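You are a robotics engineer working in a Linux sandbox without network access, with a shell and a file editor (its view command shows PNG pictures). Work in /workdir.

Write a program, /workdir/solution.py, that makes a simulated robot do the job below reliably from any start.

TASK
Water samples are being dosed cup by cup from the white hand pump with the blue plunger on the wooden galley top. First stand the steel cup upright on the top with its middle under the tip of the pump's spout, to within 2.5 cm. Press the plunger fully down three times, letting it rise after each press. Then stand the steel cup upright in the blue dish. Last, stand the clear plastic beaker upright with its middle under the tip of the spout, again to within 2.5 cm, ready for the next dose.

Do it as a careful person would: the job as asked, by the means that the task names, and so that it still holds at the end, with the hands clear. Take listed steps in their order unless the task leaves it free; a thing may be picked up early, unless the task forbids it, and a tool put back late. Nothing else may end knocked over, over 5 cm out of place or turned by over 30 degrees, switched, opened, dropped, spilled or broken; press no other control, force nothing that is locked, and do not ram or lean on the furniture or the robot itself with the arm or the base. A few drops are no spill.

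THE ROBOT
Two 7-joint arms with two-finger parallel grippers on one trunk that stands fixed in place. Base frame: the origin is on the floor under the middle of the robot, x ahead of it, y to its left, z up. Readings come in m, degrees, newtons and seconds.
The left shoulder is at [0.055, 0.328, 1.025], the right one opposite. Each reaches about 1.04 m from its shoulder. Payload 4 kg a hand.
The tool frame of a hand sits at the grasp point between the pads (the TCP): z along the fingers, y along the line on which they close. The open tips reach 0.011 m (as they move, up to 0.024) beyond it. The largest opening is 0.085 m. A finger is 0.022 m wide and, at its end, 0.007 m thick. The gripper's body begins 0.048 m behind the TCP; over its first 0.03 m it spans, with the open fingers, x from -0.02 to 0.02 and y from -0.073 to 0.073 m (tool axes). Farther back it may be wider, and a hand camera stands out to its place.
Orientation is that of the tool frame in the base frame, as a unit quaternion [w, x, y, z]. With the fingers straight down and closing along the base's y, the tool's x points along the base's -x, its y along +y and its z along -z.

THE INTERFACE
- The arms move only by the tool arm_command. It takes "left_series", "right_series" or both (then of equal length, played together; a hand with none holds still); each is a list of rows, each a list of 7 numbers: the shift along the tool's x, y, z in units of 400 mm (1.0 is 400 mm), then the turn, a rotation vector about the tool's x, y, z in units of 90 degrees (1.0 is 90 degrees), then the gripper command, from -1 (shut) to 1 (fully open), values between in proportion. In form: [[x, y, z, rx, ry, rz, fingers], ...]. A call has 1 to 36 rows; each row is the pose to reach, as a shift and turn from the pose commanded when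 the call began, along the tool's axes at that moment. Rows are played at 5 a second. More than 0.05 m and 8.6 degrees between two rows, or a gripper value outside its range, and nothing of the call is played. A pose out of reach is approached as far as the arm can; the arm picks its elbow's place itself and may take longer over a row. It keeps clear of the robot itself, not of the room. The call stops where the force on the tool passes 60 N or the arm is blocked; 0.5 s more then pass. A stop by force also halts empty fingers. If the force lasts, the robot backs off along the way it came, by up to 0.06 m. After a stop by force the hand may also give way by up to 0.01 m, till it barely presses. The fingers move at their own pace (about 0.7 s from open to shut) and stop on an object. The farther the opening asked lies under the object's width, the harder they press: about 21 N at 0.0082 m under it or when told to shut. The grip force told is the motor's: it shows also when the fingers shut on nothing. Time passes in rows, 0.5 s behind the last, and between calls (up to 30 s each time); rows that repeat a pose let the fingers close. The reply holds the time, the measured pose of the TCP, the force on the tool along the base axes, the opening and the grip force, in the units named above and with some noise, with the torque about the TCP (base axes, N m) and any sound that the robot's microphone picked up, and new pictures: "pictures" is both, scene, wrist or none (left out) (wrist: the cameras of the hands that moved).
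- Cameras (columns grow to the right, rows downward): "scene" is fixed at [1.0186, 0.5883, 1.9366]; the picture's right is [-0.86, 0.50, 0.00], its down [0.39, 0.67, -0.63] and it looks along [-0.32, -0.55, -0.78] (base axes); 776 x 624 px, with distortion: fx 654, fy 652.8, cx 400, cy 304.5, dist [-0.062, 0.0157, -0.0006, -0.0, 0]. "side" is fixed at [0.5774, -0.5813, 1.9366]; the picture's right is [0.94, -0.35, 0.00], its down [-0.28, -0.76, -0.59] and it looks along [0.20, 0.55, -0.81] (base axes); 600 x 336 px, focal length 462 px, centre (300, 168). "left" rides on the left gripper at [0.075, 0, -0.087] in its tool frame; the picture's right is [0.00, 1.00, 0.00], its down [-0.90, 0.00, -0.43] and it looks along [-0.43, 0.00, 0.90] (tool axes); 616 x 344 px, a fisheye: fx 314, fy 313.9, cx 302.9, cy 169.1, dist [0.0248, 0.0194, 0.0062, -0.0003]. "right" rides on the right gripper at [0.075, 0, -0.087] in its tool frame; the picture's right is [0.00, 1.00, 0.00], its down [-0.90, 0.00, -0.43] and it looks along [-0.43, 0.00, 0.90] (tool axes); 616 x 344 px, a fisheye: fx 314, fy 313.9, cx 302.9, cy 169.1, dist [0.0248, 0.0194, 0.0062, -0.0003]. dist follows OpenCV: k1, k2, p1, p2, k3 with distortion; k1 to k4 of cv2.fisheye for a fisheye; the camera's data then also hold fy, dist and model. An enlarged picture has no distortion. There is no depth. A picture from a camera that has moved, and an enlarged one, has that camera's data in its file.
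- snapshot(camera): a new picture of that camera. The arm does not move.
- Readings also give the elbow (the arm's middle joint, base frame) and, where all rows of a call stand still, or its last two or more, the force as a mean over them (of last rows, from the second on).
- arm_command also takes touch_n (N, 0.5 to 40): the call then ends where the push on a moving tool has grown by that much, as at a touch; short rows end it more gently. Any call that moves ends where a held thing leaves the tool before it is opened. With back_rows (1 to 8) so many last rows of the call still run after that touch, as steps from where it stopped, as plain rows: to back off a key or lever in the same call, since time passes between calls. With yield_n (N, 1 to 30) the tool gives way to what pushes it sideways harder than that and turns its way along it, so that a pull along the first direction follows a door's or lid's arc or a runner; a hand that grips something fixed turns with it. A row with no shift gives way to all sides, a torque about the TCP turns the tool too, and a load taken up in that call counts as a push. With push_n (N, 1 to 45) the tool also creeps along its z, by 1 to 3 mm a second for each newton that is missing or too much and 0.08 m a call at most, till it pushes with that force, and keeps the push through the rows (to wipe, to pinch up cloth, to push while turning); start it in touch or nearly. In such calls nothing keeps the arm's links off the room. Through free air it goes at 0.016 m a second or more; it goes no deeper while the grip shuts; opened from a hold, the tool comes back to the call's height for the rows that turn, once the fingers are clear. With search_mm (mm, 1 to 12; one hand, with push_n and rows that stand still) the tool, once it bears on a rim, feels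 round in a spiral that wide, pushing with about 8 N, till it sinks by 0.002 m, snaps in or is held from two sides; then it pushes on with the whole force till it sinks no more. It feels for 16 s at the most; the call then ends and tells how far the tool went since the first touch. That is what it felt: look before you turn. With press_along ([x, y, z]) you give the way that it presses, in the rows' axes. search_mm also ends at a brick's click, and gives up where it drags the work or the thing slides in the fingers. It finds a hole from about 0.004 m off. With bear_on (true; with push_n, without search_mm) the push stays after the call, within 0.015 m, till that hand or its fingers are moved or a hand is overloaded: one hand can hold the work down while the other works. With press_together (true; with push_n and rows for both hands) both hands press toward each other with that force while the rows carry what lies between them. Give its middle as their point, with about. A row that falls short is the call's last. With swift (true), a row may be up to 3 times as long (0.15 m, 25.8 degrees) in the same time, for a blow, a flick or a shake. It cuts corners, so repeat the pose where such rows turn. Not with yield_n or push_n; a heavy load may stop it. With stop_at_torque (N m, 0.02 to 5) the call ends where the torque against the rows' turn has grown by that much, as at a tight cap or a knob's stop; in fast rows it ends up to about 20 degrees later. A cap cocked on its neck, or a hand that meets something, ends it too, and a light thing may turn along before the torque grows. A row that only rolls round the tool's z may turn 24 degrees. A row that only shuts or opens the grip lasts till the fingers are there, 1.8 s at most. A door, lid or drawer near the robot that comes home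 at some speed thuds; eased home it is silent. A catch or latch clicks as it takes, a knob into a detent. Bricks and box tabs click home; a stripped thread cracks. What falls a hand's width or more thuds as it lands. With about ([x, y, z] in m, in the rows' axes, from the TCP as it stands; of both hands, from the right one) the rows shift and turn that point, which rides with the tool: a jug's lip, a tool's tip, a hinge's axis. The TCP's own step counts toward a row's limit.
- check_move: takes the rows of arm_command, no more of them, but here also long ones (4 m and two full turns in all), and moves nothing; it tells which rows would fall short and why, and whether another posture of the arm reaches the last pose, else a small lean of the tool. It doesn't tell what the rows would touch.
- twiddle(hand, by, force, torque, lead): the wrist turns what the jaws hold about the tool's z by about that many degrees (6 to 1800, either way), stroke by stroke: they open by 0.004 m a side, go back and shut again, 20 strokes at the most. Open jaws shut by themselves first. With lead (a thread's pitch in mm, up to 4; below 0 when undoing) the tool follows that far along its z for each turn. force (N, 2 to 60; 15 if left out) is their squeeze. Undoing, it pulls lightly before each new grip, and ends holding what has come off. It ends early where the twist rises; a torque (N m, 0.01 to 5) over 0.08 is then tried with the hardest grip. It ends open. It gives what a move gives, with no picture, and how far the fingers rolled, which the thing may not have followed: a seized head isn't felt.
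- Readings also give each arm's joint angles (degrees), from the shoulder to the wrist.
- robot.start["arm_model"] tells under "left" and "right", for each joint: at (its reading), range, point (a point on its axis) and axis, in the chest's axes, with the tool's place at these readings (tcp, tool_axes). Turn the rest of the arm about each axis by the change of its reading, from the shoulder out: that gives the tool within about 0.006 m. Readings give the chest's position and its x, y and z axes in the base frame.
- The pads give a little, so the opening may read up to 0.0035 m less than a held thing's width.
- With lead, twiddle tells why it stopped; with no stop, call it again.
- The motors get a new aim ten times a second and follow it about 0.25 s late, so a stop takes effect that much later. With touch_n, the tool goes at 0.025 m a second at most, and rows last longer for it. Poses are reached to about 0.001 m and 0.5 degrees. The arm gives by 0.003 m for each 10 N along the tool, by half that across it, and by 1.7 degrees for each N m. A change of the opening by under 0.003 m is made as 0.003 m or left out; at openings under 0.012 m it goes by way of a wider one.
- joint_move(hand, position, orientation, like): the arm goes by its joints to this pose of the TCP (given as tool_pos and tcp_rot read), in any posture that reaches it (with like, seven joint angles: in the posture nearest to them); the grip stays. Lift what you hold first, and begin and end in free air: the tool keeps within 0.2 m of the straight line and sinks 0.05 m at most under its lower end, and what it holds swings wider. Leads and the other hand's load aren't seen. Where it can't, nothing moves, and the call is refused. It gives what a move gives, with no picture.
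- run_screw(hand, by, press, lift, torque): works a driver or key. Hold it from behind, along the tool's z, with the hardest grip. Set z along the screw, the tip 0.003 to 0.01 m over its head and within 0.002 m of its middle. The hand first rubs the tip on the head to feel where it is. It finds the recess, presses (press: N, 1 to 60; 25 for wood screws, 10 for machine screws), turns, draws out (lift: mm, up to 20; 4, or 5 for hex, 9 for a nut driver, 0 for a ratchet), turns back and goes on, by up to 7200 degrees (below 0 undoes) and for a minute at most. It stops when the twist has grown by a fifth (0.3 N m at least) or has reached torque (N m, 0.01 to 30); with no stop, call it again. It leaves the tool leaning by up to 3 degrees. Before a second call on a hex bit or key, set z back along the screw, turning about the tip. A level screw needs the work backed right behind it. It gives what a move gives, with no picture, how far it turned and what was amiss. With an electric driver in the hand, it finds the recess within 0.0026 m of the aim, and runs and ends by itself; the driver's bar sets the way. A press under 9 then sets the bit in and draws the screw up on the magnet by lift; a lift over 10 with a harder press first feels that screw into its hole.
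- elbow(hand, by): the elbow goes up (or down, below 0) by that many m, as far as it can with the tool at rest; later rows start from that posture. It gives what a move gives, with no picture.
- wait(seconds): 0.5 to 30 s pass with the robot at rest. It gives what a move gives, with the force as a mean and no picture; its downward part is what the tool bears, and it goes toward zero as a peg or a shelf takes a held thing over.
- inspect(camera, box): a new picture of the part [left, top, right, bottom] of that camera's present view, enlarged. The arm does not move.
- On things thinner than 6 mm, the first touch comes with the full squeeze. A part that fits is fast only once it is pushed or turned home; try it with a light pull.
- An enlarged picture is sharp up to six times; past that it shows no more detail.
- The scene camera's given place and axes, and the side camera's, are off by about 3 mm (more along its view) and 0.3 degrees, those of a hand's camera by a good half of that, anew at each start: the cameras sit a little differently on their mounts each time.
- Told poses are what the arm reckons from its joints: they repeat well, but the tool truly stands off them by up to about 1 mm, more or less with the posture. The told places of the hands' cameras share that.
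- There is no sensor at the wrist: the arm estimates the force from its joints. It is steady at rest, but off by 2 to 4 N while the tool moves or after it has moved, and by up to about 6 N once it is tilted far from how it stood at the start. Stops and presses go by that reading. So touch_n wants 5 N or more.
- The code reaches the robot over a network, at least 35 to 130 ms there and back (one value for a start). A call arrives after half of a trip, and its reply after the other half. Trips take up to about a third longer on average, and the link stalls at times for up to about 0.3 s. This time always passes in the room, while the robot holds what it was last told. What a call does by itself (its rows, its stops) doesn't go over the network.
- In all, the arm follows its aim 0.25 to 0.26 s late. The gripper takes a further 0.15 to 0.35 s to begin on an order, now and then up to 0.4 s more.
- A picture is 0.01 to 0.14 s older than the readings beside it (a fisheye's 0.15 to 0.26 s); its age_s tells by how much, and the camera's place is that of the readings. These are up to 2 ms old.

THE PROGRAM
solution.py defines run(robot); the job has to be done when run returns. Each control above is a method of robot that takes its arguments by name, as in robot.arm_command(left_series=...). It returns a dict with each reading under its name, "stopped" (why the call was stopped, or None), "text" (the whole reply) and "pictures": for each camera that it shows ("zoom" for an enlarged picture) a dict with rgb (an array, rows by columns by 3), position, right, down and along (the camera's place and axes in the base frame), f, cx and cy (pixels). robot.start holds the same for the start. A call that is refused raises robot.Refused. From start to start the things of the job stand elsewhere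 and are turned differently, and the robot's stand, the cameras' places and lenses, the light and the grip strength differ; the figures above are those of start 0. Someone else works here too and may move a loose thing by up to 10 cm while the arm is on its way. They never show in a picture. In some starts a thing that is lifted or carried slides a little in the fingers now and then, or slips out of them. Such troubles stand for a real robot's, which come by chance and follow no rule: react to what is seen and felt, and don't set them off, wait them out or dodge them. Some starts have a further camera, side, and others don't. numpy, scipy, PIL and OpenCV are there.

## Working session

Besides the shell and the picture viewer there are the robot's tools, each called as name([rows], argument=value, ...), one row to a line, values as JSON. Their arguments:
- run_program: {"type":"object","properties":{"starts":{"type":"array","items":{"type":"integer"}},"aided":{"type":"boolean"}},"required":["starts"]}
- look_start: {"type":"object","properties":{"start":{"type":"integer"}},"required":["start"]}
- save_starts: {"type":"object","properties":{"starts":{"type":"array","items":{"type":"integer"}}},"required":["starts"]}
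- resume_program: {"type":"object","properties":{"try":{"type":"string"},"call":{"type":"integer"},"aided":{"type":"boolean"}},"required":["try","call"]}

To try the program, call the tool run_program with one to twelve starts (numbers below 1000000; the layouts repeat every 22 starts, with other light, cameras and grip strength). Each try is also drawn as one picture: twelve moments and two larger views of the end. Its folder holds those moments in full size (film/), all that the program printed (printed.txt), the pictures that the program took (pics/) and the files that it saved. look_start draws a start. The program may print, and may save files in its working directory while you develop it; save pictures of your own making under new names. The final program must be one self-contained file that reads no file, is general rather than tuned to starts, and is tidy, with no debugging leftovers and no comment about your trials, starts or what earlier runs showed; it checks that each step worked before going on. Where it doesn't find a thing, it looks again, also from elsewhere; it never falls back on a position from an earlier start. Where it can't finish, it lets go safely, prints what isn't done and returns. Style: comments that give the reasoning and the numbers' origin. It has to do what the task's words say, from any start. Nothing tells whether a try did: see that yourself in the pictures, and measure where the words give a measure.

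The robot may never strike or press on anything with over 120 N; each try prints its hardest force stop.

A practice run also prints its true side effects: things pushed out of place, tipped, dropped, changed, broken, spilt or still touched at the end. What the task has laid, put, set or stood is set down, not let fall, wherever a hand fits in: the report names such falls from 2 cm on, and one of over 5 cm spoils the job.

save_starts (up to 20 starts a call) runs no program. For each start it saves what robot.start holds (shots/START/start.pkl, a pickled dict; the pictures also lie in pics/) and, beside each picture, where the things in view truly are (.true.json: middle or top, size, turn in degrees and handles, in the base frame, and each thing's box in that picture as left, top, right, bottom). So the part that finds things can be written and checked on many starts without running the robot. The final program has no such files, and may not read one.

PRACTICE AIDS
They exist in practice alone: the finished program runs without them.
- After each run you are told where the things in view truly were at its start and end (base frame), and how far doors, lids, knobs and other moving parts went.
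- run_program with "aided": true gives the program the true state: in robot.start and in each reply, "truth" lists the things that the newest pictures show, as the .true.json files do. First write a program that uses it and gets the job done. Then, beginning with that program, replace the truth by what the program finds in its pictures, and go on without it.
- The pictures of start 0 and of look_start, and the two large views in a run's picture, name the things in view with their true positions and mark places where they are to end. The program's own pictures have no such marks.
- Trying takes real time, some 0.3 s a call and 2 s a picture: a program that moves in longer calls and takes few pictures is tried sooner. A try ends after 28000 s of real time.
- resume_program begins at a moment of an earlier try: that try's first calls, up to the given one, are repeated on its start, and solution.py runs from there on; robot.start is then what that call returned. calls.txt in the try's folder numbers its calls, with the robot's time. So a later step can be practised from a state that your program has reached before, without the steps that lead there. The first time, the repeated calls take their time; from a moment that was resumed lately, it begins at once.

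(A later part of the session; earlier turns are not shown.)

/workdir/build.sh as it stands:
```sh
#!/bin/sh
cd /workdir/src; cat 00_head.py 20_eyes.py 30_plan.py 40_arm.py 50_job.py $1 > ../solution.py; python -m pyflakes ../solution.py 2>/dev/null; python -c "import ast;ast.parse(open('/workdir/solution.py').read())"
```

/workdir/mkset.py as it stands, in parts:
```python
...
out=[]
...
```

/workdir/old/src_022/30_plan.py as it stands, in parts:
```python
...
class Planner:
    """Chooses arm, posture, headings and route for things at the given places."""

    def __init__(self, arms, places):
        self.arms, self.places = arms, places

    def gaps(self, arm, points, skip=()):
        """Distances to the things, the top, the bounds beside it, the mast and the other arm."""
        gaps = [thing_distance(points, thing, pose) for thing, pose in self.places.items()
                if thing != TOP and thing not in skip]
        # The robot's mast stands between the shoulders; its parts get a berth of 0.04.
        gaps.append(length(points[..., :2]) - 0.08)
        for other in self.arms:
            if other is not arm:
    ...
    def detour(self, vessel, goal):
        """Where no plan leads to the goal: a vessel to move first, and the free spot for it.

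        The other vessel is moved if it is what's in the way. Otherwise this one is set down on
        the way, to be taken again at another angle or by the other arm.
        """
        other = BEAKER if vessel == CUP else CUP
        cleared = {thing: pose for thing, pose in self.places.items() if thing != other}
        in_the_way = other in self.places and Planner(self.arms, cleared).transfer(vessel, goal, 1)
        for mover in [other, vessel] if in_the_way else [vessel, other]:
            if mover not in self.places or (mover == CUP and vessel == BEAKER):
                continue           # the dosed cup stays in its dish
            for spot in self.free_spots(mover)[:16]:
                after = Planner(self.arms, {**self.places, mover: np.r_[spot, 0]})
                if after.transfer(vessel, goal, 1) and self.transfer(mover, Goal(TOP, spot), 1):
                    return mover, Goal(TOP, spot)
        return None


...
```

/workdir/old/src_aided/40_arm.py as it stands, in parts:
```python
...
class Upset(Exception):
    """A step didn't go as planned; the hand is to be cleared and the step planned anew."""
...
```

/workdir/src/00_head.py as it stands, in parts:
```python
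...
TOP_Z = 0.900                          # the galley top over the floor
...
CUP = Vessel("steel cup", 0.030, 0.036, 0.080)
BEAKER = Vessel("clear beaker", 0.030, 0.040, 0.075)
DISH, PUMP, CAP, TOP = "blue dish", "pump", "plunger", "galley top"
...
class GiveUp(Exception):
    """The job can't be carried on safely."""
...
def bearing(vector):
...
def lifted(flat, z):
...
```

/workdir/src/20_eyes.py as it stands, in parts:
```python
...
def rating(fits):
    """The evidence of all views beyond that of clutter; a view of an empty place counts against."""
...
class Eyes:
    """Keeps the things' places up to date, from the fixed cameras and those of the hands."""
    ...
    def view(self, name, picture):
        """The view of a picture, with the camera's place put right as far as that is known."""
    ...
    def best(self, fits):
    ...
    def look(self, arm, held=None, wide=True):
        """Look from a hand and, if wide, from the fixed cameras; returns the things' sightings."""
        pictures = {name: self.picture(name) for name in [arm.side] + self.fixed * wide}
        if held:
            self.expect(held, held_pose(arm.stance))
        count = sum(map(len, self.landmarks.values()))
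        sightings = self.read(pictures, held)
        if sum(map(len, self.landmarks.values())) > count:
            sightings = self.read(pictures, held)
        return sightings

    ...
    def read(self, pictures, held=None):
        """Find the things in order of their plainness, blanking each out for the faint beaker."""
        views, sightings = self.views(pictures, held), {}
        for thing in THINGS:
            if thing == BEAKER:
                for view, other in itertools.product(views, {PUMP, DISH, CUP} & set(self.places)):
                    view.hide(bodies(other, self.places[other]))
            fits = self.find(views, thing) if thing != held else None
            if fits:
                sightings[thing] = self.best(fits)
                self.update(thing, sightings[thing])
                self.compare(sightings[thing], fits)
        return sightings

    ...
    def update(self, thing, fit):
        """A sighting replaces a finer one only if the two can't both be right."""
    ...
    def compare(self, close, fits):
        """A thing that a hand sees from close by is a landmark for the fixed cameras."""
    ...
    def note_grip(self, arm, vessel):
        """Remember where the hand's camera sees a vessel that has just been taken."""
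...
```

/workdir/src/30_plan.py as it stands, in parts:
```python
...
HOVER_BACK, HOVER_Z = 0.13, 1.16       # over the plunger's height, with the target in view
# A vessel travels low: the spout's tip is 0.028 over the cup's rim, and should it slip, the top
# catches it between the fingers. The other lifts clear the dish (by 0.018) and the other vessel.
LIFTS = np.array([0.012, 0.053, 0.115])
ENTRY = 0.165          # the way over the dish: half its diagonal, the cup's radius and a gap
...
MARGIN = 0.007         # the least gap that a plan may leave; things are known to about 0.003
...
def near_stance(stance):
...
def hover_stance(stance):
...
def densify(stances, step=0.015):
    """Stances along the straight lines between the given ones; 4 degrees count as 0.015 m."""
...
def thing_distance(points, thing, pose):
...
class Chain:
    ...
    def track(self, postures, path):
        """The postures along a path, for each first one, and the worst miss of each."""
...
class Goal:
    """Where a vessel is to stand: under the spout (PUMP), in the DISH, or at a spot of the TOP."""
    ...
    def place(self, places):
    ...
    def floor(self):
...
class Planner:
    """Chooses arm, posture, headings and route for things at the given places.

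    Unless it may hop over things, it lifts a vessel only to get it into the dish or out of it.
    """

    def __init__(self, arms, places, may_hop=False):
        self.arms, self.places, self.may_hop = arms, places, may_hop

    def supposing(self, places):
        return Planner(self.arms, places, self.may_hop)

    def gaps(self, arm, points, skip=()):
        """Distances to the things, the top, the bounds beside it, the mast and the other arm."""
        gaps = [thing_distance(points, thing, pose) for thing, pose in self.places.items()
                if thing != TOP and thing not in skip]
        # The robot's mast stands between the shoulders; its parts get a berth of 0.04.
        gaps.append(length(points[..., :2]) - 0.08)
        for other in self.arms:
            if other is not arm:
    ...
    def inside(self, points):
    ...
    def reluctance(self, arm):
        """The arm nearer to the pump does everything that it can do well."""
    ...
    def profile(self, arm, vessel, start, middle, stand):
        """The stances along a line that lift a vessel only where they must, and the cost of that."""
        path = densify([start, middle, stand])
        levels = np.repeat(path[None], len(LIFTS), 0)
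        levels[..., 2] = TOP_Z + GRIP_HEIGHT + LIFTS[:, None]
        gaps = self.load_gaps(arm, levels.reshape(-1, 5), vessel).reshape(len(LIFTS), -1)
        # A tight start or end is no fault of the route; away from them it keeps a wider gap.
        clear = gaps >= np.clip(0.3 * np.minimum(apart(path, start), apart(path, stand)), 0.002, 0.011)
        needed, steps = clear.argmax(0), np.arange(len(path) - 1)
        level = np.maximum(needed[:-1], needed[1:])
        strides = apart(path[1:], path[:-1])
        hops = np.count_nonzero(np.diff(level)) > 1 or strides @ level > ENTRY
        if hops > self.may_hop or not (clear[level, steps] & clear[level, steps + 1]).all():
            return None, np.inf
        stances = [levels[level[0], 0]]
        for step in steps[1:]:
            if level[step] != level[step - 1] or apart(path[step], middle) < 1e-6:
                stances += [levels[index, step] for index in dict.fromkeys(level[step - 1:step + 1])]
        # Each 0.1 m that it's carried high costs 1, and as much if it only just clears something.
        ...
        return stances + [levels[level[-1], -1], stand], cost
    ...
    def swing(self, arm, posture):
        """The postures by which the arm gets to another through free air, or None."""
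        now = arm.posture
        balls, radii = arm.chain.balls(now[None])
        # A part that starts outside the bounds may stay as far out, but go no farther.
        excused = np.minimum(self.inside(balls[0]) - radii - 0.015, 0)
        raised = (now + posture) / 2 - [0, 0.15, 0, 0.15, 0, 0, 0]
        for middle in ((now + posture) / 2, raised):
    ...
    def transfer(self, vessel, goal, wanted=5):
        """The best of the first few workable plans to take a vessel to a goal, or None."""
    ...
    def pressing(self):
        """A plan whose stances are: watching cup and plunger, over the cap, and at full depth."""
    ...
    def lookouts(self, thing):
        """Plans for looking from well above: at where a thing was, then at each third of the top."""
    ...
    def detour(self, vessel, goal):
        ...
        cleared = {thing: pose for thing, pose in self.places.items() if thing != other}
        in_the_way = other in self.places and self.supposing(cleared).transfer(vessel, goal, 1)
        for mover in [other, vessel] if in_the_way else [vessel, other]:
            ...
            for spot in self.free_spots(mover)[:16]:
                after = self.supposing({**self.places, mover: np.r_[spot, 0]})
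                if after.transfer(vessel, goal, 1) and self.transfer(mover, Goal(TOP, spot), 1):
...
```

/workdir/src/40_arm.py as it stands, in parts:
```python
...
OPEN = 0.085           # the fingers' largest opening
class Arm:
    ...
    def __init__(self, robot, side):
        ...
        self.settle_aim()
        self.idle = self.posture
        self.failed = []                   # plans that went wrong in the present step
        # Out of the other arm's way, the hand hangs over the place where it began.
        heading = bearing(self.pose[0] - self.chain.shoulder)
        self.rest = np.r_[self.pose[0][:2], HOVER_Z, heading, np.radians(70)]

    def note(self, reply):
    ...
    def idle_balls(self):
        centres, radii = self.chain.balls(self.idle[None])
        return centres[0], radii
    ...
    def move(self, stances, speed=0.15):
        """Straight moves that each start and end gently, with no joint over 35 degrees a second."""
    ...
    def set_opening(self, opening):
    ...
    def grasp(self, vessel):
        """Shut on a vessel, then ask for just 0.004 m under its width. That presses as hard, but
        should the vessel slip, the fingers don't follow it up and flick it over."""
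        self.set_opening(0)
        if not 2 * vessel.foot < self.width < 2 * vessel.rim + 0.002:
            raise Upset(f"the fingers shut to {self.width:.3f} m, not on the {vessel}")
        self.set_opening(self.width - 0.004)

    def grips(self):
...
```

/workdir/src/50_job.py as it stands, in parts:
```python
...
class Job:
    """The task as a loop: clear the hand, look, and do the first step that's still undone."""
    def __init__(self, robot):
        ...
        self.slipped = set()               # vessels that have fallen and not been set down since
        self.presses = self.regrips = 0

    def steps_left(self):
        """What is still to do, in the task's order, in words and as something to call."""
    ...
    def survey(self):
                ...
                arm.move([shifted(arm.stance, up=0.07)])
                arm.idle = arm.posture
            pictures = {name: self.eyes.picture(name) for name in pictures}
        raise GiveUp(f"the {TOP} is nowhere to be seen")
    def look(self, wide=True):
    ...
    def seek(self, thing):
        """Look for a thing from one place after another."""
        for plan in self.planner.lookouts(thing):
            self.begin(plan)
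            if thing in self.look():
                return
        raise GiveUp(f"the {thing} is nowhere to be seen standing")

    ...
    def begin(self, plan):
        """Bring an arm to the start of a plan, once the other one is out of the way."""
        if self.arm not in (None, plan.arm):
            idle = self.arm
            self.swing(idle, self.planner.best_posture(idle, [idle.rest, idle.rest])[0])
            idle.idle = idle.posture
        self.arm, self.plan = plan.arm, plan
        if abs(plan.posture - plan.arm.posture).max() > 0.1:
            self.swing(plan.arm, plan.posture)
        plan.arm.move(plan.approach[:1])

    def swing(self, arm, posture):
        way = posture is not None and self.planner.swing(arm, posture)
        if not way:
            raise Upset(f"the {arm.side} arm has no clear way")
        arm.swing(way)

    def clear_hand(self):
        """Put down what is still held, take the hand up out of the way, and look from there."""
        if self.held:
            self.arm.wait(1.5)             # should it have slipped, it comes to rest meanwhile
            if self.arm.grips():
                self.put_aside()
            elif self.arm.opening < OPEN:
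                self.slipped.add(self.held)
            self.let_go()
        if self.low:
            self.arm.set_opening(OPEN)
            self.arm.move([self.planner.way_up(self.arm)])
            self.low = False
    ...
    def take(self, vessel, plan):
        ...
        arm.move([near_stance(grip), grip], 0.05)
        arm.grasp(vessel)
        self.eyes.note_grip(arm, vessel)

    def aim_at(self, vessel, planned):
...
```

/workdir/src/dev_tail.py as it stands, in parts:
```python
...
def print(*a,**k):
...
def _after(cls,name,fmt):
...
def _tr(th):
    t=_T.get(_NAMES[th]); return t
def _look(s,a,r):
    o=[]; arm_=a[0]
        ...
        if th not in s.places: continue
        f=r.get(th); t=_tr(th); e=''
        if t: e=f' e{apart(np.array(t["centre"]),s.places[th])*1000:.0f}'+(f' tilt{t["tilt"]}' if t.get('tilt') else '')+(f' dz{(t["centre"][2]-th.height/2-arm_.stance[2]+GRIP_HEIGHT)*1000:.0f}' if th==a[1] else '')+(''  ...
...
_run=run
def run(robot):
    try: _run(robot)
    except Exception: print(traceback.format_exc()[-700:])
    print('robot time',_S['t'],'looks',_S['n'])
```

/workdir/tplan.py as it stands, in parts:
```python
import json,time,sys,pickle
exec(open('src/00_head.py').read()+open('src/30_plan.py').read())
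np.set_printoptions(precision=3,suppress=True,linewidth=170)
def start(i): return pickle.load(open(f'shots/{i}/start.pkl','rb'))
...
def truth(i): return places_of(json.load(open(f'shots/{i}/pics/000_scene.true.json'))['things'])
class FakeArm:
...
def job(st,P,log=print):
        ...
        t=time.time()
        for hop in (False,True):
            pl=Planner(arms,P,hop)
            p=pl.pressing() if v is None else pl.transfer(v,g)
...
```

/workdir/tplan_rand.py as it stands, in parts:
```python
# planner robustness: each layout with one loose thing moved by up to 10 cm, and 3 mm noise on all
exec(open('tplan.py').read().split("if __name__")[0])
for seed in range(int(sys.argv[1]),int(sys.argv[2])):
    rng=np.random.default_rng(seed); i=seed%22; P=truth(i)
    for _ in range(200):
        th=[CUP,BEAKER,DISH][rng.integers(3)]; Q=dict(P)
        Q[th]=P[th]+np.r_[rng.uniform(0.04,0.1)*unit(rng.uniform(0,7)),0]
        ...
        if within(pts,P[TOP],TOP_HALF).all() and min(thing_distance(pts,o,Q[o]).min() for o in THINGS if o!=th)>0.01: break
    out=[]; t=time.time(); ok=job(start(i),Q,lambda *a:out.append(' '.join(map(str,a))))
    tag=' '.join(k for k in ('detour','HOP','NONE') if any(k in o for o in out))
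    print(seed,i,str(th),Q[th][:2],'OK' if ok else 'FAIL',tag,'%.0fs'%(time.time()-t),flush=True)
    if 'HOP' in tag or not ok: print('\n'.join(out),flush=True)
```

```bash
cd /workdir; python - <<'E'
def sub(path, old, new):
    s=open(path).read(); assert s.count(old)==1,(path,old,s.count(old)); open(path,'w').write(s.replace(old,new))
P='src/30_plan.py'
sub(P,'''    """Chooses arm, posture, headings and route for things at the given places.

    Unless it may hop over things, it lifts a vessel only to get it into the dish or out of it.
    """

    def __init__(self, arms, places, may_hop=False):
        self.arms, self.places, self.may_hop = arms, places, may_hop

    def supposing(self, places):
        return Planner(self.arms, places, self.may_hop)
''','''    """Chooses arm, posture, headings and route for things at the given places."""

    def __init__(self, arms, places):
        self.arms, self.places = arms, places
''')
sub(P,'self.supposing(cleared)','Planner(self.arms, cleared)')
sub(P,'self.supposing({','Planner(self.arms, {')
sub(P,'''catches it between the fingers. The other lifts clear the dish (by 0.018) and the other vessel.
LIFTS = np.array([0.012, 0.053, 0.115])''','''catches it between the fingers. It goes round things, and up only to cross the dish's wall,
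# which it clears by 0.018 so that a small slide does no harm.
LIFTS = np.array([0.012, 0.053])''')
sub(P,'if hops > self.may_hop or not','if hops or not')
sub(P,'"""The stances along a line that lift a vessel only where they must, and the cost of that."""','"""The stances along a line, lifted only into or out of the dish, and their cost."""')

A='src/40_arm.py'
sub(A,'''        """Shut on a vessel, then ask for just 0.004 m under its width. That presses as hard, but
        should the vessel slip, the fingers don't follow it up and flick it over."""
        self.set_opening(0)
        if not 2 * vessel.foot < self.width < 2 * vessel.rim + 0.002:
            raise Upset(f"the fingers shut to {self.width:.3f} m, not on the {vessel}")
        self.set_opening(self.width - 0.004)
''','''        """Shut, and tell whether it's on a vessel's rim; the pads may give by 0.0035 m.

        Then ask for just 0.004 m less. That presses as hard, but the fingers don't snap shut
        over a vessel that slips out.
        """
        self.set_opening(0)
        on_rim = -0.005 < self.width - 2 * vessel.rim < 0.002
        self.set_opening(self.width - 0.004 if on_rim else OPEN)
        return on_rim
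''')

J='src/50_job.py'
sub(J,'''        arm.grasp(vessel)
        self.eyes.note_grip(arm, vessel)
''','''        if not arm.grasp(vessel):
            # Lying down, the beaker can have much the same outline; the fingers tell.
            self.misses += vessel in self.slipped
            raise (GiveUp if self.misses > 1 else Upset)(f"the {vessel} doesn't stand where it's seen")
        self.eyes.note_grip(arm, vessel)
''')
sub(J,'self.presses = self.regrips = 0','self.presses = self.regrips = self.misses = 0')
sub(J,'''        """Look for a thing from one place after another."""
        for plan in self.planner.lookouts(thing):
            self.begin(plan)
            if thing in self.look():
                return
''','''        """Look for a thing from one place after another, till the hand's own camera sees it."""
        for plan in self.planner.lookouts(thing):
            self.begin(plan)
            if plan.arm.side in self.look().get(thing, ()):
                return
''')
s=open(J).read(); s=s[:s.index('def run(robot):')]+'''def run(robot):
    job = Job(robot)
    try:
        job.run()
    except Exception as reason:            # whatever it was, nothing may stay in the hand
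        print(f"Stopping: {reason}.")
        for _ in range(3):                 # once the hand is clear, this does nothing
            with contextlib.suppress(Upset, robot.Refused):
                job.clear_hand()
    undone = [words for words, _ in job.steps_left()]
    print(f"Not done: {'; '.join(undone)}." if undone else
          "Done: the dosed cup stands in the dish and the beaker under the spout.")
'''; open(J,'w').write(s)

E_='src/20_eyes.py'
sub(E_,'''        """Look from a hand and, if wide, from the fixed cameras; returns the things' sightings."""''','''        """Look from a hand and, if wide, from the fixed cameras; tells which saw each thing."""''')
sub(E_,'''                sightings[thing] = self.best(fits)
                self.update(thing, sightings[thing])
                self.compare(sightings[thing], fits)
''','''                sightings[thing] = {fit.view.name for fit in fits if rating([fit]) > 0}
                self.update(thing, self.best(fits))
                self.compare(self.best(fits), fits)
''')
D='src/dev_tail.py'
sub(D,'''f=r.get(th); t=_tr(th)''','''f=th in r and _F[th]; t=_tr(th)''')
sub(D,'''def _look(s,a,r):''','''_F={}
_after(Eyes,'update',lambda s,a,r:_F.update({a[0]:a[1]}))
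def _look(s,a,r):''')
s=open('tplan.py').read()
s=s.replace("for hop in (False,True):\n            pl=Planner(arms,P,hop)","for hop in (False,):\n            pl=Planner(arms,P)")
open('tplan.py','w').write(s)
s=open('tplan_rand.py').read()
s=s.replace("    for _ in range(200):\n        th=","    for rep in range(2):\n      P=Q if rep else P\n      for _ in range(200):\n        th=").replace("    out=[]; t=","    Q0={str(k):v.round(3) for k,v in Q.items()}; out=[]; t=").replace("print('\\n'.join(out),flush=True)","print(Q0,'\\n'+'\\n'.join(out),flush=True)")
open('tplan_rand.py','w').write(s)
E
grep -n "sightings\|\.read(" t_*.py tsee.py mkset.py | head -20
(timeout 570 python tplan_rand.py 100 170 > /tmp/p1.txt 2>&1 &  timeout 570 python tplan_rand.py 170 240 > /tmp/p2.txt 2>&1; wait); cat /tmp/p1.txt /tmp/p2.txt | grep -c OK;  cat /tmp/p1.txt /tmp/p2.txt | grep -v "OK " | cut -c1-250
```

```text
t_del.py:1:exec(open('tsee.py').read())
t_ev.py:1:exec(open('tsee.py').read())
t_ev2.py:1:exec(open('tsee.py').read())
t_false.py:2:exec(open('tsee.py').read())
t_false.py:5:if sys.argv[2]!='base': exec(open(f'var/{sys.argv[2]}.py').read())
t_looks.py:1:exec(open('tsee.py').read())
t_off.py:1:exec(open('tsee.py').read())
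t_replay.py:2:exec(open('tsee.py').read())
t_sat.py:1:exec(open('tsee.py').read())
t_set.py:2:exec(open('tsee.py').read())
t_set.py:11:  if var!='base': exec(open(f'var/{var}.py').read())
t_survey.py:1:exec(open('tsee.py').read())
tsee.py:2:exec(''.join(open(f'src/{n}.py').read() for n in ('00_head','20_eyes','30_plan','40_arm')))
mkset.py:2:exec(open('tsee.py').read())
140
```

```bash
cd /workdir; cat > src/force_tail.py <<'E'

# ---- forced recovery paths (experiment)
_sv=Eyes.survey; _C={'sv':0,'aside':0}
def _survey(self,pictures):
    _C['sv']+=1
    if _C['sv']==1: return
    _sv(self,pictures)
    for th in (CUP,DISH,BEAKER): self.places.pop(th,None); self.errors.pop(th,None)
Eyes.survey=_survey
_dr=Planner.drops
def _drops(self,arm,vessel,dip,goal,margin=MARGIN):
    if goal.kind==DISH and self.reluctance(arm)==0: return iter(())
    return _dr(self,arm,vessel,dip,goal,margin)
Planner.drops=_drops
_hs=Eyes.has_slid
def _has(self,arm,vessel):
    if not _C['aside'] and arm.stance[2]>1.01 and thing_distance(lifted(arm.stance[:2],TOP_Z),DISH,self.places[DISH])<0.02:
        _C['aside']=1; raise Upset('forced over the wall')
    return _hs(self,arm,vessel)
Eyes.has_slid=_has
E
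cat src/dev_tail.py src/force_tail.py > src/tmp_tail.py; ./build.sh tmp_tail.py
```

```text
(no output)
```

run_program(starts=[0,3,7,8,13,16], aided=true)

```text
start 0: the program ran to its end; ended at 125 s after 102 calls; force stops 0; side effects: none; picture: runs/027_start0/film.png
truly, at the start (base frame, m): steel cup middle [0.862, 0.055, 0.94], turned -42.0 degrees; galley top top [0.78, 0.07, 0.9], turned -90.0 degrees; galley pump plunger middle [0.96, -0.25, 1.084], slid to -0.0 (shut 0.0, open 0.03); weighing dish middle [0.708, 0.257, 0.917], turned -115.0 degrees; mixing beaker middle [0.611, 0.057, 0.938], turned -175.0 degrees; filter cleaning crank middle [0.443, -0.518, 1.125], turned to 0.0 degrees (shut 0.0, open 360.0); cross screwdriver middle [0.776, -0.464, 0.955], turned -176.0 degrees; tape measure middle [0.696, -0.642, 0.973], turned 175.0 degrees; spanner middle [0.807, -0.56, 0.944], turned 175.0 degrees
truly, at the end (base frame, m): steel cup middle [0.86, -0.253, 0.94], turned -72.0 degrees; galley top top [0.78, 0.07, 0.9], turned -90.0 degrees; galley pump plunger middle [0.96, -0.25, 1.084], slid to -0.0 (shut 0.0, open 0.03); weighing dish middle [0.708, 0.257, 0.917], turned -115.0 degrees; mixing beaker middle [0.611, 0.057, 0.938], turned -175.0 degrees; cross screwdriver middle [0.776, -0.464, 0.955], turned -176.0 degrees; spanner middle [0.807, -0.56, 0.944], turned 175.0 degrees; filter cleaning crank middle [0.443, -0.518, 1.125], turned to 0.0 degrees (shut 0.0, open 360.0); tape measure middle [0.696, -0.642, 0.973], turned 175.0 degrees
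truly, parts that move: galley pump plunger slides from 0 (shut) to 30 (open) mm: -0 at the start, -0 to 30 on the way, -0 at the end; filter cleaning crank turns from 0 (shut) to 360 (open) degrees: 0 at the start, 0 to 0 on the way, 0 at the end; cutlery drawer slides from 0 (shut) to 320 (open) mm: 0 at the start, 0 to 0 on the way, 0 at the end
Planning anew: the right arm has no clear way.
Planning anew: the right arm has no clear way.
Planning anew: the right arm has no clear way.
Planning anew: the right arm has no clear way.
Planning anew: the right arm has no clear way.
Planning anew: the right arm has no clear way.
Planning anew: the right arm has no clear way.
Planning anew: the right arm has no clear way.
Planning anew: the right arm has no clear way.
Planning anew: the right arm has no clear way.
Planning anew: the right arm has no clear way.
Planning anew: the right arm has no clear way.
Planning anew: the right arm has no clear way.
Planning anew: the right arm has no clear way.
Planning anew: the right arm has no clear way.
Planning anew: the right arm has no clear way.
Planning anew: the right arm has no clear way.
Planning anew: the right arm has no clear way.
Planning anew: the right arm has no clear way.
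Planning anew: the right arm has no clear way.
Planning anew: the right arm has no clear way.
Planning anew: the right arm has no clear way.
Planning anew: the right arm has no clear way.
Planning anew: the right arm has no clear way.
Planning anew: the right arm has no clear way.
Planning anew: the right arm has no clear way.
Planning anew: the right arm has no clear way.
Planning anew: the right arm has no clear way.
Planning anew: the right arm has no clear way.
Planning anew: the right arm has no clear way.
Planning anew: the right arm has no clear way.
Planning anew: the right arm has no clear way.
Planning anew: the right arm has no clear way.
Planning anew: the right arm has no clear way.
Planning anew: the right arm has no clear way.
Planning anew: the right arm has no clear way.
Planning anew: the right arm has no clear way.
Planning anew: the right arm has no clear way.
Planning anew: the right arm has no clear way.
Planning anew: the right arm has no clear way.
Planning anew: the right arm has no clear way.
Planning anew: the right arm has no clear way.
Stopping: too much has gone wrong.
Not done: stand the cup in the dish; stand the beaker under the spout.
robot time 125.1 looks 17

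start 3: the program ran to its end; ended at 303 s after 246 calls; force stops 0; side effects: none; picture: runs/027_start3/film.png
truly, at the start (base frame, m): steel cup middle [0.632, -0.071, 0.94], turned 96.0 degrees; galley top top [0.78, 0.02, 0.9], turned -90.0 degrees; galley pump plunger middle [0.96, -0.3, 1.084], slid to -0.0 (shut 0.0, open 0.03); weighing dish middle [0.787, 0.266, 0.917], turned -64.0 degrees; mixing beaker middle [0.88, -0.011, 0.938], turned 68.0 degrees; filter cleaning crank middle [0.443, -0.568, 1.125], turned to 0.0 degrees (shut 0.0, open 360.0); dust extractor start button middle [-0.02, -0.494, 1.11], slid to -0.0 (shut 0.0, open 0.005)
truly, at the end (base frame, m): steel cup middle [0.788, 0.271, 0.944], turned 89.0 degrees; galley top top [0.78, 0.02, 0.9], turned -90.0 degrees; galley pump plunger middle [0.96, -0.3, 1.084], slid to -0.0 (shut 0.0, open 0.03); weighing dish middle [0.787, 0.266, 0.917], turned -64.0 degrees; mixing beaker middle [0.863, -0.296, 0.938], turned 60.0 degrees; cross screwdriver middle [0.776, -0.514, 0.955], turned -176.0 degrees; filter cleaning crank middle [0.443, -0.568, 1.125], turned to 0.0 degrees (shut 0.0, open 360.0); spanner middle [0.807, -0.61, 0.944], turned 175.0 degrees; tape measure middle [0.696, -0.692, 0.973], turned 175.0 degrees
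truly, parts that move: galley pump plunger slides from 0 (shut) to 30 (open) mm: -0 at the start, -0 to 30 on the way, -0 at the end; filter cleaning crank turns from 0 (shut) to 360 (open) degrees: 0 at the start, 0 to 0 on the way, 0 at the end; dust extractor start button slides from 0 (shut) to 5 (open) mm: -0 at the start, -0 to -0 on the way, -0 at the end; cutlery drawer slides from 0 (shut) to 320 (open) mm: 0 at the start, 0 to 0 on the way, 0 at the end; galley side flap turns from 0 (shut) to 90 (open) degrees: -0 at the start, -0 to -0 on the way, -0 at the end
Done: the dosed cup stands in the dish and the beaker under the spout.
robot time 302.7 looks 46

start 7: the program ran to its end; ended at 358 s after 307 calls; force stops 0; side effects: none; picture: runs/027_start7/film.png
truly, at the start (base frame, m): steel cup middle [0.768, -0.011, 0.94], turned 99.0 degrees; galley top top [0.78, 0.02, 0.9], turned -90.0 degrees; galley pump plunger middle [0.96, -0.3, 1.084], slid to -0.0 (shut 0.0, open 0.03); weighing dish middle [0.696, 0.242, 0.917], turned -22.0 degrees; mixing beaker middle [0.897, -0.025, 0.938], turned 76.0 degrees; filter cleaning crank middle [0.443, -0.568, 1.125], turned to 0.0 degrees (shut 0.0, open 360.0); dust extractor start button middle [-0.02, -0.494, 1.11], slid to -0.0 (shut 0.0, open 0.005)
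truly, at the end (base frame, m): steel cup middle [0.692, 0.241, 0.944], turned 109.0 degrees; galley top top [0.78, 0.02, 0.9], turned -90.0 degrees; galley pump plunger middle [0.96, -0.3, 1.084], slid to -0.0 (shut 0.0, open 0.03); weighing dish middle [0.696, 0.242, 0.917], turned -22.0 degrees; mixing beaker middle [0.861, -0.299, 0.938], turned 68.0 degrees; cross screwdriver middle [0.776, -0.514, 0.955], turned -176.0 degrees; filter cleaning crank middle [0.443, -0.568, 1.125], turned to 0.0 degrees (shut 0.0, open 360.0); spanner middle [0.807, -0.61, 0.944], turned 175.0 degrees; tape measure middle [0.696, -0.692, 0.973], turned 175.0 degrees
truly, parts that move: galley pump plunger slides from 0 (shut) to 30 (open) mm: -0 at the start, -0 to 30 on the way, -0 at the end; filter cleaning crank turns from 0 (shut) to 360 (open) degrees: 0 at the start, 0 to 0 on the way, 0 at the end; dust extractor start button slides from 0 (shut) to 5 (open) mm: -0 at the start, -0 to -0 on the way, -0 at the end; cutlery drawer slides from 0 (shut) to 320 (open) mm: 0 at the start, 0 to 0 on the way, 0 at the end; galley side flap turns from 0 (shut) to 90 (open) degrees: -0 at the start, -0 to -0 on the way, -0 at the end
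Planning anew: the steel cup has slid in the fingers.
Planning anew: the steel cup has slid in the fingers.
Planning anew: the steel cup has slid in the fingers.
Done: the dosed cup stands in the dish and the beaker under the spout.
robot time 357.6 looks 59

start 8: the program ran to its end; ended at 342 s after 280 calls; force stops 0; side effects: none; picture: runs/027_start8/film.png
truly, at the start (base frame, m): steel cup middle [0.592, -0.01, 0.94], turned -36.0 degrees; galley top top [0.78, 0.02, 0.9], turned -90.0 degrees; galley pump plunger middle [0.96, -0.3, 1.084], slid to -0.0 (shut 0.0, open 0.03); weighing dish middle [0.732, 0.185, 0.917], turned -127.0 degrees; mixing beaker middle [0.789, -0.139, 0.938], turned 56.0 degrees; filter cleaning crank middle [0.443, -0.568, 1.125], turned to 0.0 degrees (shut 0.0, open 360.0)
truly, at the end (base frame, m): steel cup middle [0.735, 0.186, 0.944], turned -45.0 degrees; galley top top [0.78, 0.02, 0.9], turned -90.0 degrees; galley pump plunger middle [0.96, -0.3, 1.084], slid to -0.0 (shut 0.0, open 0.03); weighing dish middle [0.732, 0.185, 0.917], turned -127.0 degrees; mixing beaker middle [0.862, -0.301, 0.938], turned 48.0 degrees; cross screwdriver middle [0.776, -0.514, 0.955], turned -176.0 degrees; filter cleaning crank middle [0.443, -0.568, 1.125], turned to 0.0 degrees (shut 0.0, open 360.0); spanner middle [0.807, -0.61, 0.944], turned 175.0 degrees
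truly, parts that move: galley pump plunger slides from 0 (shut) to 30 (open) mm: -0 at the start, -0 to 30 on the way, -0 at the end; filter cleaning crank turns from 0 (shut) to 360 (open) degrees: 0 at the start, 0 to 0 on the way, 0 at the end; cutlery drawer slides from 0 (shut) to 320 (open) mm: 0 at the start, 0 to 0 on the way, 0 at the end; dust extractor start button slides from 0 (shut) to 5 (open) mm: -0 at the start, -0 to -0 on the way, -0 at the end; galley side flap turns from 0 (shut) to 90 (open) degrees: -0 at the start, -0 to -0 on the way, -0 at the end
Planning anew: the clear beaker has slid in the fingers.
Done: the dosed cup stands in the dish and the beaker under the spout.
robot time 341.4 looks 52

start 13: the program ran to its end; ended at 157 s after 128 calls; force stops 0; side effects: none; picture: runs/027_start13/film.png
truly, at the start (base frame, m): steel cup middle [0.779, 0.064, 0.94], turned 89.0 degrees; galley top top [0.78, 0.02, 0.9], turned -90.0 degrees; galley pump plunger middle [0.96, -0.3, 1.084], slid to -0.0 (shut 0.0, open 0.03); weighing dish middle [0.719, 0.23, 0.917], turned 87.0 degrees; mixing beaker middle [0.697, -0.122, 0.938], turned -24.0 degrees; filter cleaning crank middle [0.443, -0.568, 1.125], turned to 0.0 degrees (shut 0.0, open 360.0); dust extractor start button middle [-0.02, -0.494, 1.11], slid to -0.0 (shut 0.0, open 0.005)
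truly, at the end (base frame, m): steel cup middle [0.797, -0.271, 0.94], turned 46.0 degrees; galley top top [0.78, 0.02, 0.9], turned -90.0 degrees; galley pump plunger middle [0.96, -0.3, 1.084], slid to -0.0 (shut 0.0, open 0.03); weighing dish middle [0.719, 0.23, 0.917], turned 87.0 degrees; mixing beaker middle [0.697, -0.122, 0.938], turned -24.0 degrees; filter cleaning crank middle [0.443, -0.568, 1.125], turned to 0.0 degrees (shut 0.0, open 360.0); cross screwdriver middle [0.776, -0.514, 0.955], turned -176.0 degrees; spanner middle [0.807, -0.61, 0.944], turned 175.0 degrees
truly, parts that move: galley pump plunger slides from 0 (shut) to 30 (open) mm: -0 at the start, -0 to 30 on the way, -0 at the end; filter cleaning crank turns from 0 (shut) to 360 (open) degrees: 0 at the start, 0 to 0 on the way, 0 at the end; dust extractor start button slides from 0 (shut) to 5 (open) mm: -0 at the start, -0 to -0 on the way, -0 at the end; cutlery drawer slides from 0 (shut) to 320 (open) mm: 0 at the start, 0 to 0 on the way, 0 at the end
Planning anew: the steel cup has slid in the fingers.
Planning anew: the right arm has no clear way.
Planning anew: the right arm has no clear way.
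Planning anew: the right arm has no clear way.
Planning anew: the right arm has no clear way.
Planning anew: the right arm has no clear way.
Planning anew: the right arm has no clear way.
Planning anew: the right arm has no clear way.
Planning anew: the right arm has no clear way.
Planning anew: the right arm has no clear way.
Planning anew: the right arm has no clear way.
Planning anew: the right arm has no clear way.
Planning anew: the right arm has no clear way.
Planning anew: the right arm has no clear way.
Planning anew: the right arm has no clear way.
Planning anew: the right arm has no clear way.
Planning anew: the right arm has no clear way.
Planning anew: the right arm has no clear way.
Planning anew: the right arm has no clear way.
Planning anew: the right arm has no clear way.
Planning anew: the right arm has no clear way.
Planning anew: the right arm has no clear way.
Planning anew: the right arm has no clear way.
Planning anew: the right arm has no clear way.
Planning anew: the right arm has no clear way.
Planning anew: the right arm has no clear way.
Planning anew: the right arm has no clear way.
Planning anew: the right arm has no clear way.
Planning anew: the right arm has no clear way.
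Planning anew: the right arm has no clear way.
Planning anew: the right arm has no clear way.
Planning anew: the right arm has no clear way.
Planning anew: the right arm has no clear way.
Planning anew: the right arm has no clear way.
Planning anew: the right arm has no clear way.
Planning anew: the right arm has no clear way.
Planning anew: the right arm has no clear way.
Planning anew: the right arm has no clear way.
Planning anew: the right arm has no clear way.
Planning anew: the right arm has no clear way.
Planning anew: the right arm has no clear way.
Planning anew: the right arm has no clear way.
Stopping: too much has gone wrong.
Not done: stand the cup in the dish; stand the beaker under the spout.
robot time 157.2 looks 23

start 16: the program ran to its end; ended at 337 s after 286 calls; force stops 0; side effects: none; picture: runs/027_start16/film.png
truly, at the start (base frame, m): steel cup middle [0.883, 0.192, 0.94], turned 2.0 degrees; galley top top [0.78, 0.02, 0.9], turned -90.0 degrees; galley pump plunger middle [0.96, -0.3, 1.084], slid to -0.0 (shut 0.0, open 0.03); weighing dish middle [0.719, 0.245, 0.917], turned -104.0 degrees; mixing beaker middle [0.866, -0.151, 0.938], turned -118.0 degrees; filter cleaning crank middle [0.443, -0.568, 1.125], turned to 0.0 degrees (shut 0.0, open 360.0)
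truly, at the end (base frame, m): steel cup middle [0.724, 0.248, 0.944], turned 45.0 degrees; galley top top [0.78, 0.02, 0.9], turned -90.0 degrees; galley pump plunger middle [0.96, -0.3, 1.084], slid to -0.0 (shut 0.0, open 0.03); weighing dish middle [0.719, 0.245, 0.917], turned -104.0 degrees; mixing beaker middle [0.864, -0.301, 0.938], turned -128.0 degrees; cross screwdriver middle [0.776, -0.514, 0.955], turned -176.0 degrees
truly, parts that move: galley pump plunger slides from 0 (shut) to 30 (open) mm: -0 at the start, -0 to 30 on the way, -0 at the end; filter cleaning crank turns from 0 (shut) to 360 (open) degrees: 0 at the start, 0 to 0 on the way, 0 at the end; cutlery drawer slides from 0 (shut) to 320 (open) mm: 0 at the start, 0 to 0 on the way, 0 at the end; galley side flap turns from 0 (shut) to 90 (open) degrees: -0 at the start, -0 to -0 on the way, -0 at the end; dust extractor start button slides from 0 (shut) to 5 (open) mm: -0 at the start, -0 to -0 on the way, -0 at the end
Planning anew: the steel cup has slid in the fingers.
Planning anew: forced over the wall.
Done: the dosed cup stands in the dish and the beaker under the spout.
robot time 336.9 looks 54
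```

```bash
cd /workdir; cat > t_retire.py <<'E'
exec(open('tplan.py').read().split("if __name__")[0])
for i in map(int,sys.argv[1:]):
    st=start(i); P=truth(i); arms=[FakeArm(st,s) for s in ('right','left')]; res=[]
    for v,g in [(CUP,Goal(PUMP)),(None,None),(CUP,Goal(DISH)),(BEAKER,Goal(PUMP))]:
        pl=Planner(arms,P); p=pl.pressing() if v is None else pl.transfer(v,g)
        if p is None: res.append('-'); continue
        s=p.approach+p.carry+([near_stance(p.carry[-1]),hover_stance(p.carry[-1])] if p.carry else p.approach[1::-1])
        p.arm.posture=p.arm.chain.track(p.posture[None],densify(s))[0][0,-1]
        if v: P[v]=np.r_[g.place(P),g.floor()-TOP_Z]
        back=pl.swing(p.arm,p.arm.home)
        here=p.arm.posture; p.arm.posture=p.arm.home; fwd=pl.swing(p.arm,here); p.arm.posture=here
        res.append(f'{int(bool(back))}{int(bool(fwd))}')
    print(i,p.arm.side,res,np.degrees(p.arm.home).round(),flush=True)
E
(python t_retire.py 0 1 2 3 4 5 6 7 8 9 10 > /tmp/p1.txt 2>&1 &  python t_retire.py 11 12 13 14 15 16 17 18 19 20 21 > /tmp/p2.txt 2>&1; wait); cat /tmp/p1.txt /tmp/p2.txt; grep -v " play " runs/027_start0/log.txt | cut -c1-200 | sed -n 1,14p; grep -m3 -B2 "no clear way" runs/027_start0/log.txt | cut -c1-250
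```

```text
0 right ['01', '01', '01', '01'] [  37.   23.   61.   72.  -20.   96. -160.]
1 right ['11', '11', '11', '11'] [ -98.    5.  -29.   87.    2.   89. -110.]
2 left ['11', '11', '11', '11'] [106. -30.  69.  93.  28.  98. 144.]
3 right ['00', '00', '00', '00'] [-108.  -19.  -79.   90.  -18.   93. -152.]
4 right ['11', '11', '11', '11'] [ 81.  -7.  74.  93.   7.  89. 173.]
5 right ['11', '11', '11', '11'] [ 81.  -7.  74.  93.   7.  89. 173.]
Traceback (most recent call last):
  File "/workdir/t_retire.py", line 13, in <module>
    print(i,p.arm.side,res,np.degrees(p.arm.home).round(),flush=True)
            ^^^^^
AttributeError: 'NoneType' object has no attribute 'arm'
11 right ['11', '11', '11', '11'] [ 81.  -7.  74.  93.   7.  89. 173.]
12 right ['11', '11', '11', '11'] [-108.  -17.  -81.   90.  -17.   93. -154.]
13 right ['00', '00', '11', '00'] [-108.  -18.  -80.   90.  -18.   93. -153.]
14 right ['01', '01', '01', '01'] [105. -28.  70.  93.  26.  97. 146.]
15 right ['00', '00', '11', '00'] [-109.  -21.  -77.   90.  -21.   95. -149.]
16 right ['00', '00', '11', '00'] [-108.  -19.  -79.   90.  -19.   94. -152.]
17 right ['11', '11', '11', '11'] [ 81.  -7.  74.  93.   7.  89. 173.]
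18 right ['11', '00', '00', '11'] [-108.  -19.  -79.   90.  -18.   94. -152.]
19 right ['11', '11', '11', '11'] [ 81.  -7.  74.  93.   7.  89. 173.]
20 right ['00', '00', '11', '00'] [-108.  -18.  -80.   90.  -18.   93. -153.]
21 right ['11', '11', '11', '11'] [ 81.  -7.  74.  93.   7.  89. 173.]
   2.7 survey {'galley top': array([0.7755, 0.0642, 1.573 ]), 'pump': array([ 0.9574, -0.2583,  3.1438]), 'blue dish': array([0.706 , 0.2556, 1.1316]), 'steel cup': array([0.8584, 0.0479, 0.    ]), 'c
== begin right [0.6879 0.0159 1.2000 h29 d42.0] carry cost 0.28 q [28. 24. -1. 66.  0. 42. -0.]
  26.3 swing r [0.6878 0.0167 1.2004 h29 d42.3] miss 0.0 F [-0.7 -2.3 -0.6] w 0.0853 g 0 q [29 24  1 66  0 42  0]  
  27.1 look #1 pump 0.960,-0.248 ri0.68 e2 | dish 0.708,0.257 sc1.00 e1 |  cup 0.864,0.057 ri0.85 e2 | aker 0.611,0.057 si1.00 e0
== begin right [0.7581 -0.0192 1.1600 h36 d30.0] [0.8180 0.0238 1.0045 h36 d30.0] [0.8637 0.0567 0.9720 h36 d30.0] carry [0.8637 0.0567 0.9840 h36 d30.0] [0.8002 -0.2015 0.9840 h10 d30.0] [0.8596 -0.2
  38.1 swing r [0.7579 -0.0185 1.1598 h36 d30.1] miss 0.0 F [-0.2 -0.8  0.7] w 0.0853 g 0 q [  44   33   45   77  102  -39 -112]  
  38.9 look #2 pump 0.961,-0.253 sc0.77 e3 | dish 0.708,0.257 sc1.00 e1 |  cup 0.864,0.057 ri0.91 e3 | aker 0.609,0.053 sc0.82 e5
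  38.9 aim_at [0.8642 0.0571 0.9720 h36 d30.0]
  41.5 look #3 pump 0.961,-0.253 - e3 | dish 0.708,0.257 - e1 |  cup 0.863,0.056 ri0.92 e2 | aker 0.609,0.053 - e5
  41.5 aim_at [0.8633 0.0563 0.9720 h36 d30.0]
  43.7 look #4 pump 0.961,-0.253 - e3 | dish 0.708,0.257 - e1 |  cup 0.863,0.056 ri0.96 e2 | aker 0.609,0.053 - e5
  43.7 aim_at [0.8631 0.0561 0.9720 h36 d30.0]
  50.0 note_grip [-0.0004  0.0003 -0.0001]
  50.0 delivery [0.8631 0.0565 0.9840 h36 d30.1] [0.8014 -0.2061 0.9840 h10 d30.1] [0.8611 -0.2529 0.9840 h5 d30.1] [0.8611 -0.2529 0.9720 h5 d30.1]
 125.1 look #17 pump 0.961,-0.251 sc0.72 e2 | dish 0.709,0.257 sc1.00 e1 |  cup 0.861,-0.253 ri0.82 e1 | aker 0.612,0.057 si1.00 e1
== begin left [0.7444 -0.1955 1.1600 h-26 d20.0] [0.8063 -0.2257 0.9942 h-26 d20.0] [0.8612 -0.2525 0.9720 h-26 d20.0] carry [0.8612 -0.2525 0.9840 h-26 d20.0] [0.8466 0.2148 0.9840 h-1 d20.0] [0.8328 0.2190 0.9840 h-0 d20.0] [0.8328 0.2190 1.0250 h-
>>> Planning anew: the right arm has no clear way.
== begin left [0.7444 -0.1955 1.1600 h-26 d20.0] [0.8063 -0.2257 0.9942 h-26 d20.0] [0.8612 -0.2525 0.9720 h-26 d20.0] carry [0.8612 -0.2525 0.9840 h-26 d20.0] [0.8466 0.2148 0.9840 h-1 d20.0] [0.8328 0.2190 0.9840 h-0 d20.0] [0.8328 0.2190 1.0250 h-
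>>> Planning anew: the right arm has no clear way.
== begin left [0.7444 -0.1955 1.1600 h-26 d20.0] [0.8063 -0.2257 0.9942 h-26 d20.0] [0.8612 -0.2525 0.9720 h-26 d20.0] carry [0.8612 -0.2525 0.9840 h-26 d20.0] [0.8466 0.2148 0.9840 h-1 d20.0] [0.8328 0.2190 0.9840 h-0 d20.0] [0.8328 0.2190 1.0250 h-
>>> Planning anew: the right arm has no clear way.
```

```bash
cd /workdir; python - <<'E'
def sub(path, old, new):
    s=open(path).read(); assert s.count(old)==1,(path,old,s.count(old)); open(path,'w').write(s.replace(old,new))
P='src/30_plan.py'
sub(P,'''        now = arm.posture
        balls, radii = arm.chain.balls(now[None])
        # A part that starts outside the bounds may stay as far out, but go no farther.
        excused = np.minimum(self.inside(balls[0]) - radii - 0.015, 0)
        raised''','''        now = arm.posture
        raised''')
sub(P,'''            if (gaps >= np.minimum(gaps[0] - 0.005, 0.02)).all() and \\
                    (self.inside(balls) - radii >= excused).all():
                return [middle, posture]
''','''            # A part that is closer at either end, or out of bounds, may be about as much between.
            if all((room >= np.minimum(room[[0, -1]].min(0) - slack, enough)).all()
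                   for room, slack, enough in ((gaps, 0.005, 0.02),
                                               (self.inside(balls) - radii, 0.015, 0))):
                return [middle, posture]
''')
A='src/40_arm.py'
sub(A,'''        self.idle = self.posture
        self.failed = []                   # plans that went wrong in the present step
        # Out of the other arm's way, the hand hangs over the place where it began.
        heading = bearing(self.pose[0] - self.chain.shoulder)
        self.rest = np.r_[self.pose[0][:2], HOVER_Z, heading, np.radians(70)]
''','''        self.trail = [self.posture]        # its idle posture, and those in free air since then
        self.failed = []                   # plans that went wrong in the present step
''')
sub(A,'self.chain.balls(self.idle[None])','self.chain.balls(self.trail[0][None])')
J='src/50_job.py'
sub(J,'                arm.idle = arm.posture\n','                arm.trail = [arm.posture]\n')
s=open(J).read()
old=s[s.index("        if self.arm not in (None, plan.arm):"):s.index("    def clear_hand(self):")]
new='''        if self.arm not in (None, plan.arm):
            self.retire(self.arm)
        arm = self.arm = plan.arm
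        self.plan = plan
        if abs(plan.posture - arm.posture).max() > 0.1:
            way = self.planner.swing(arm, plan.posture)
            if way is None:
                raise Moved
            arm.trail.append(arm.posture)
            arm.swing(way)
            arm.trail.append(arm.posture)
        arm.move(plan.approach[:1])

    def retire(self, arm):
        """Take an arm back to its idle posture, by as few stations of its trail as will do."""
        for _ in range(len(arm.trail)):
            ways = [self.planner.swing(arm, posture) for posture in arm.trail]
            if not any(ways):
                break
            earliest = next(index for index, way in enumerate(ways) if way)
            arm.swing(ways[earliest])
            del arm.trail[earliest + 1:]
            if earliest == 0:
                return
        raise GiveUp(f"the {arm.side} arm has no clear way back")

'''
open(J,'w').write(s.replace(old,new))
E
cat > t_retire.py <<'E'
exec(open('tplan.py').read().split("if __name__")[0])
for i in map(int,sys.argv[1:]):
    st=start(i); P=truth(i); arms=[FakeArm(st,s) for s in ('right','left')]; res=[]; trail=None
    for v,g in [(CUP,Goal(PUMP)),(None,None),(CUP,Goal(DISH)),(BEAKER,Goal(PUMP))]:
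        pl=Planner(arms,P); p=pl.pressing() if v is None else pl.transfer(v,g)
        if p is None: res.append('-'); continue
        a=p.arm; trail=(trail or [a.home])+[a.posture,p.posture]
        s=p.approach+p.carry+([near_stance(p.carry[-1]),hover_stance(p.carry[-1])] if p.carry else p.approach[1::-1])
        a.posture=a.chain.track(p.posture[None],densify(s))[0][0,-1]
        if v: P[v]=np.r_[g.place(P),g.floor()-TOP_Z]
        here=a.posture; t=list(trail); hops=[]
        for _ in range(len(t)):
            k=next((k for k,q in enumerate(t) if pl.swing(a,q)),None); hops.append(k)
            if not k: break
            a.posture=t[k]; del t[k+1:]
        a.posture=here; res.append(hops)
    print(i,a.side,res,flush=True)
E
(python t_retire.py 0 1 2 3 4 5 6 7 8 9 10 > /tmp/p1.txt 2>&1 &  python t_retire.py 11 12 13 14 15 16 17 18 19 20 21 > /tmp/p2.txt 2>&1; wait); cat /tmp/p1.txt /tmp/p2.txt
```

```text
0 right [[0], [0], [0], [0]]
1 right [[0], [0], [0], [0]]
2 left [[0], [0], [0], [0]]
3 right [[2, 0], [2, 0], [2, 0], [2, 0]]
4 right [[0], [0], [0], [0]]
5 right [[0], [0], [0], [0]]
6 right [[2, 0], [2, 0], '-', '-']
7 right [[0], [2, 0], [0], [2, 0]]
8 right [[0], [0], [0], [0]]
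9 left [[0], [0], [0], [0]]
10 left [[0], [0], [0], [0]]
11 right [[0], [0], [0], [0]]
12 right [[0], [0], [0], [0]]
13 right [[2, 0], [2, 0], [0], [2, 0]]
14 right [[0], [0], [0], [0]]
15 right [[2, 0], [2, 0], [0], [2, 0]]
16 right [[2, 0], [2, 0], [0], [2, 0]]
17 right [[0], [0], [0], [0]]
18 right [[0], [2, 0], [2, 0], [0]]
19 right [[0], [0], [0], [0]]
20 right [[2, 0], [2, 0], [0], [2, 0]]
21 right [[0], [0], [0], [0]]
```

```bash
cd /workdir; python - <<'E'
def sub(path, old, new):
    s=open(path).read(); assert s.count(old)==1,(path,old,s.count(old)); open(path,'w').write(s.replace(old,new))
sub('src/50_job.py','''            way = self.planner.swing(arm, plan.posture)
            if way is None:
                raise Moved
            arm.trail.append(arm.posture)
            arm.swing(way)
''','''            arm.trail.append(arm.posture)
            arm.swing(self.planner.swing(arm, plan.posture))
''')
E
./build.sh tmp_tail.py
```

```text
(no output)
```

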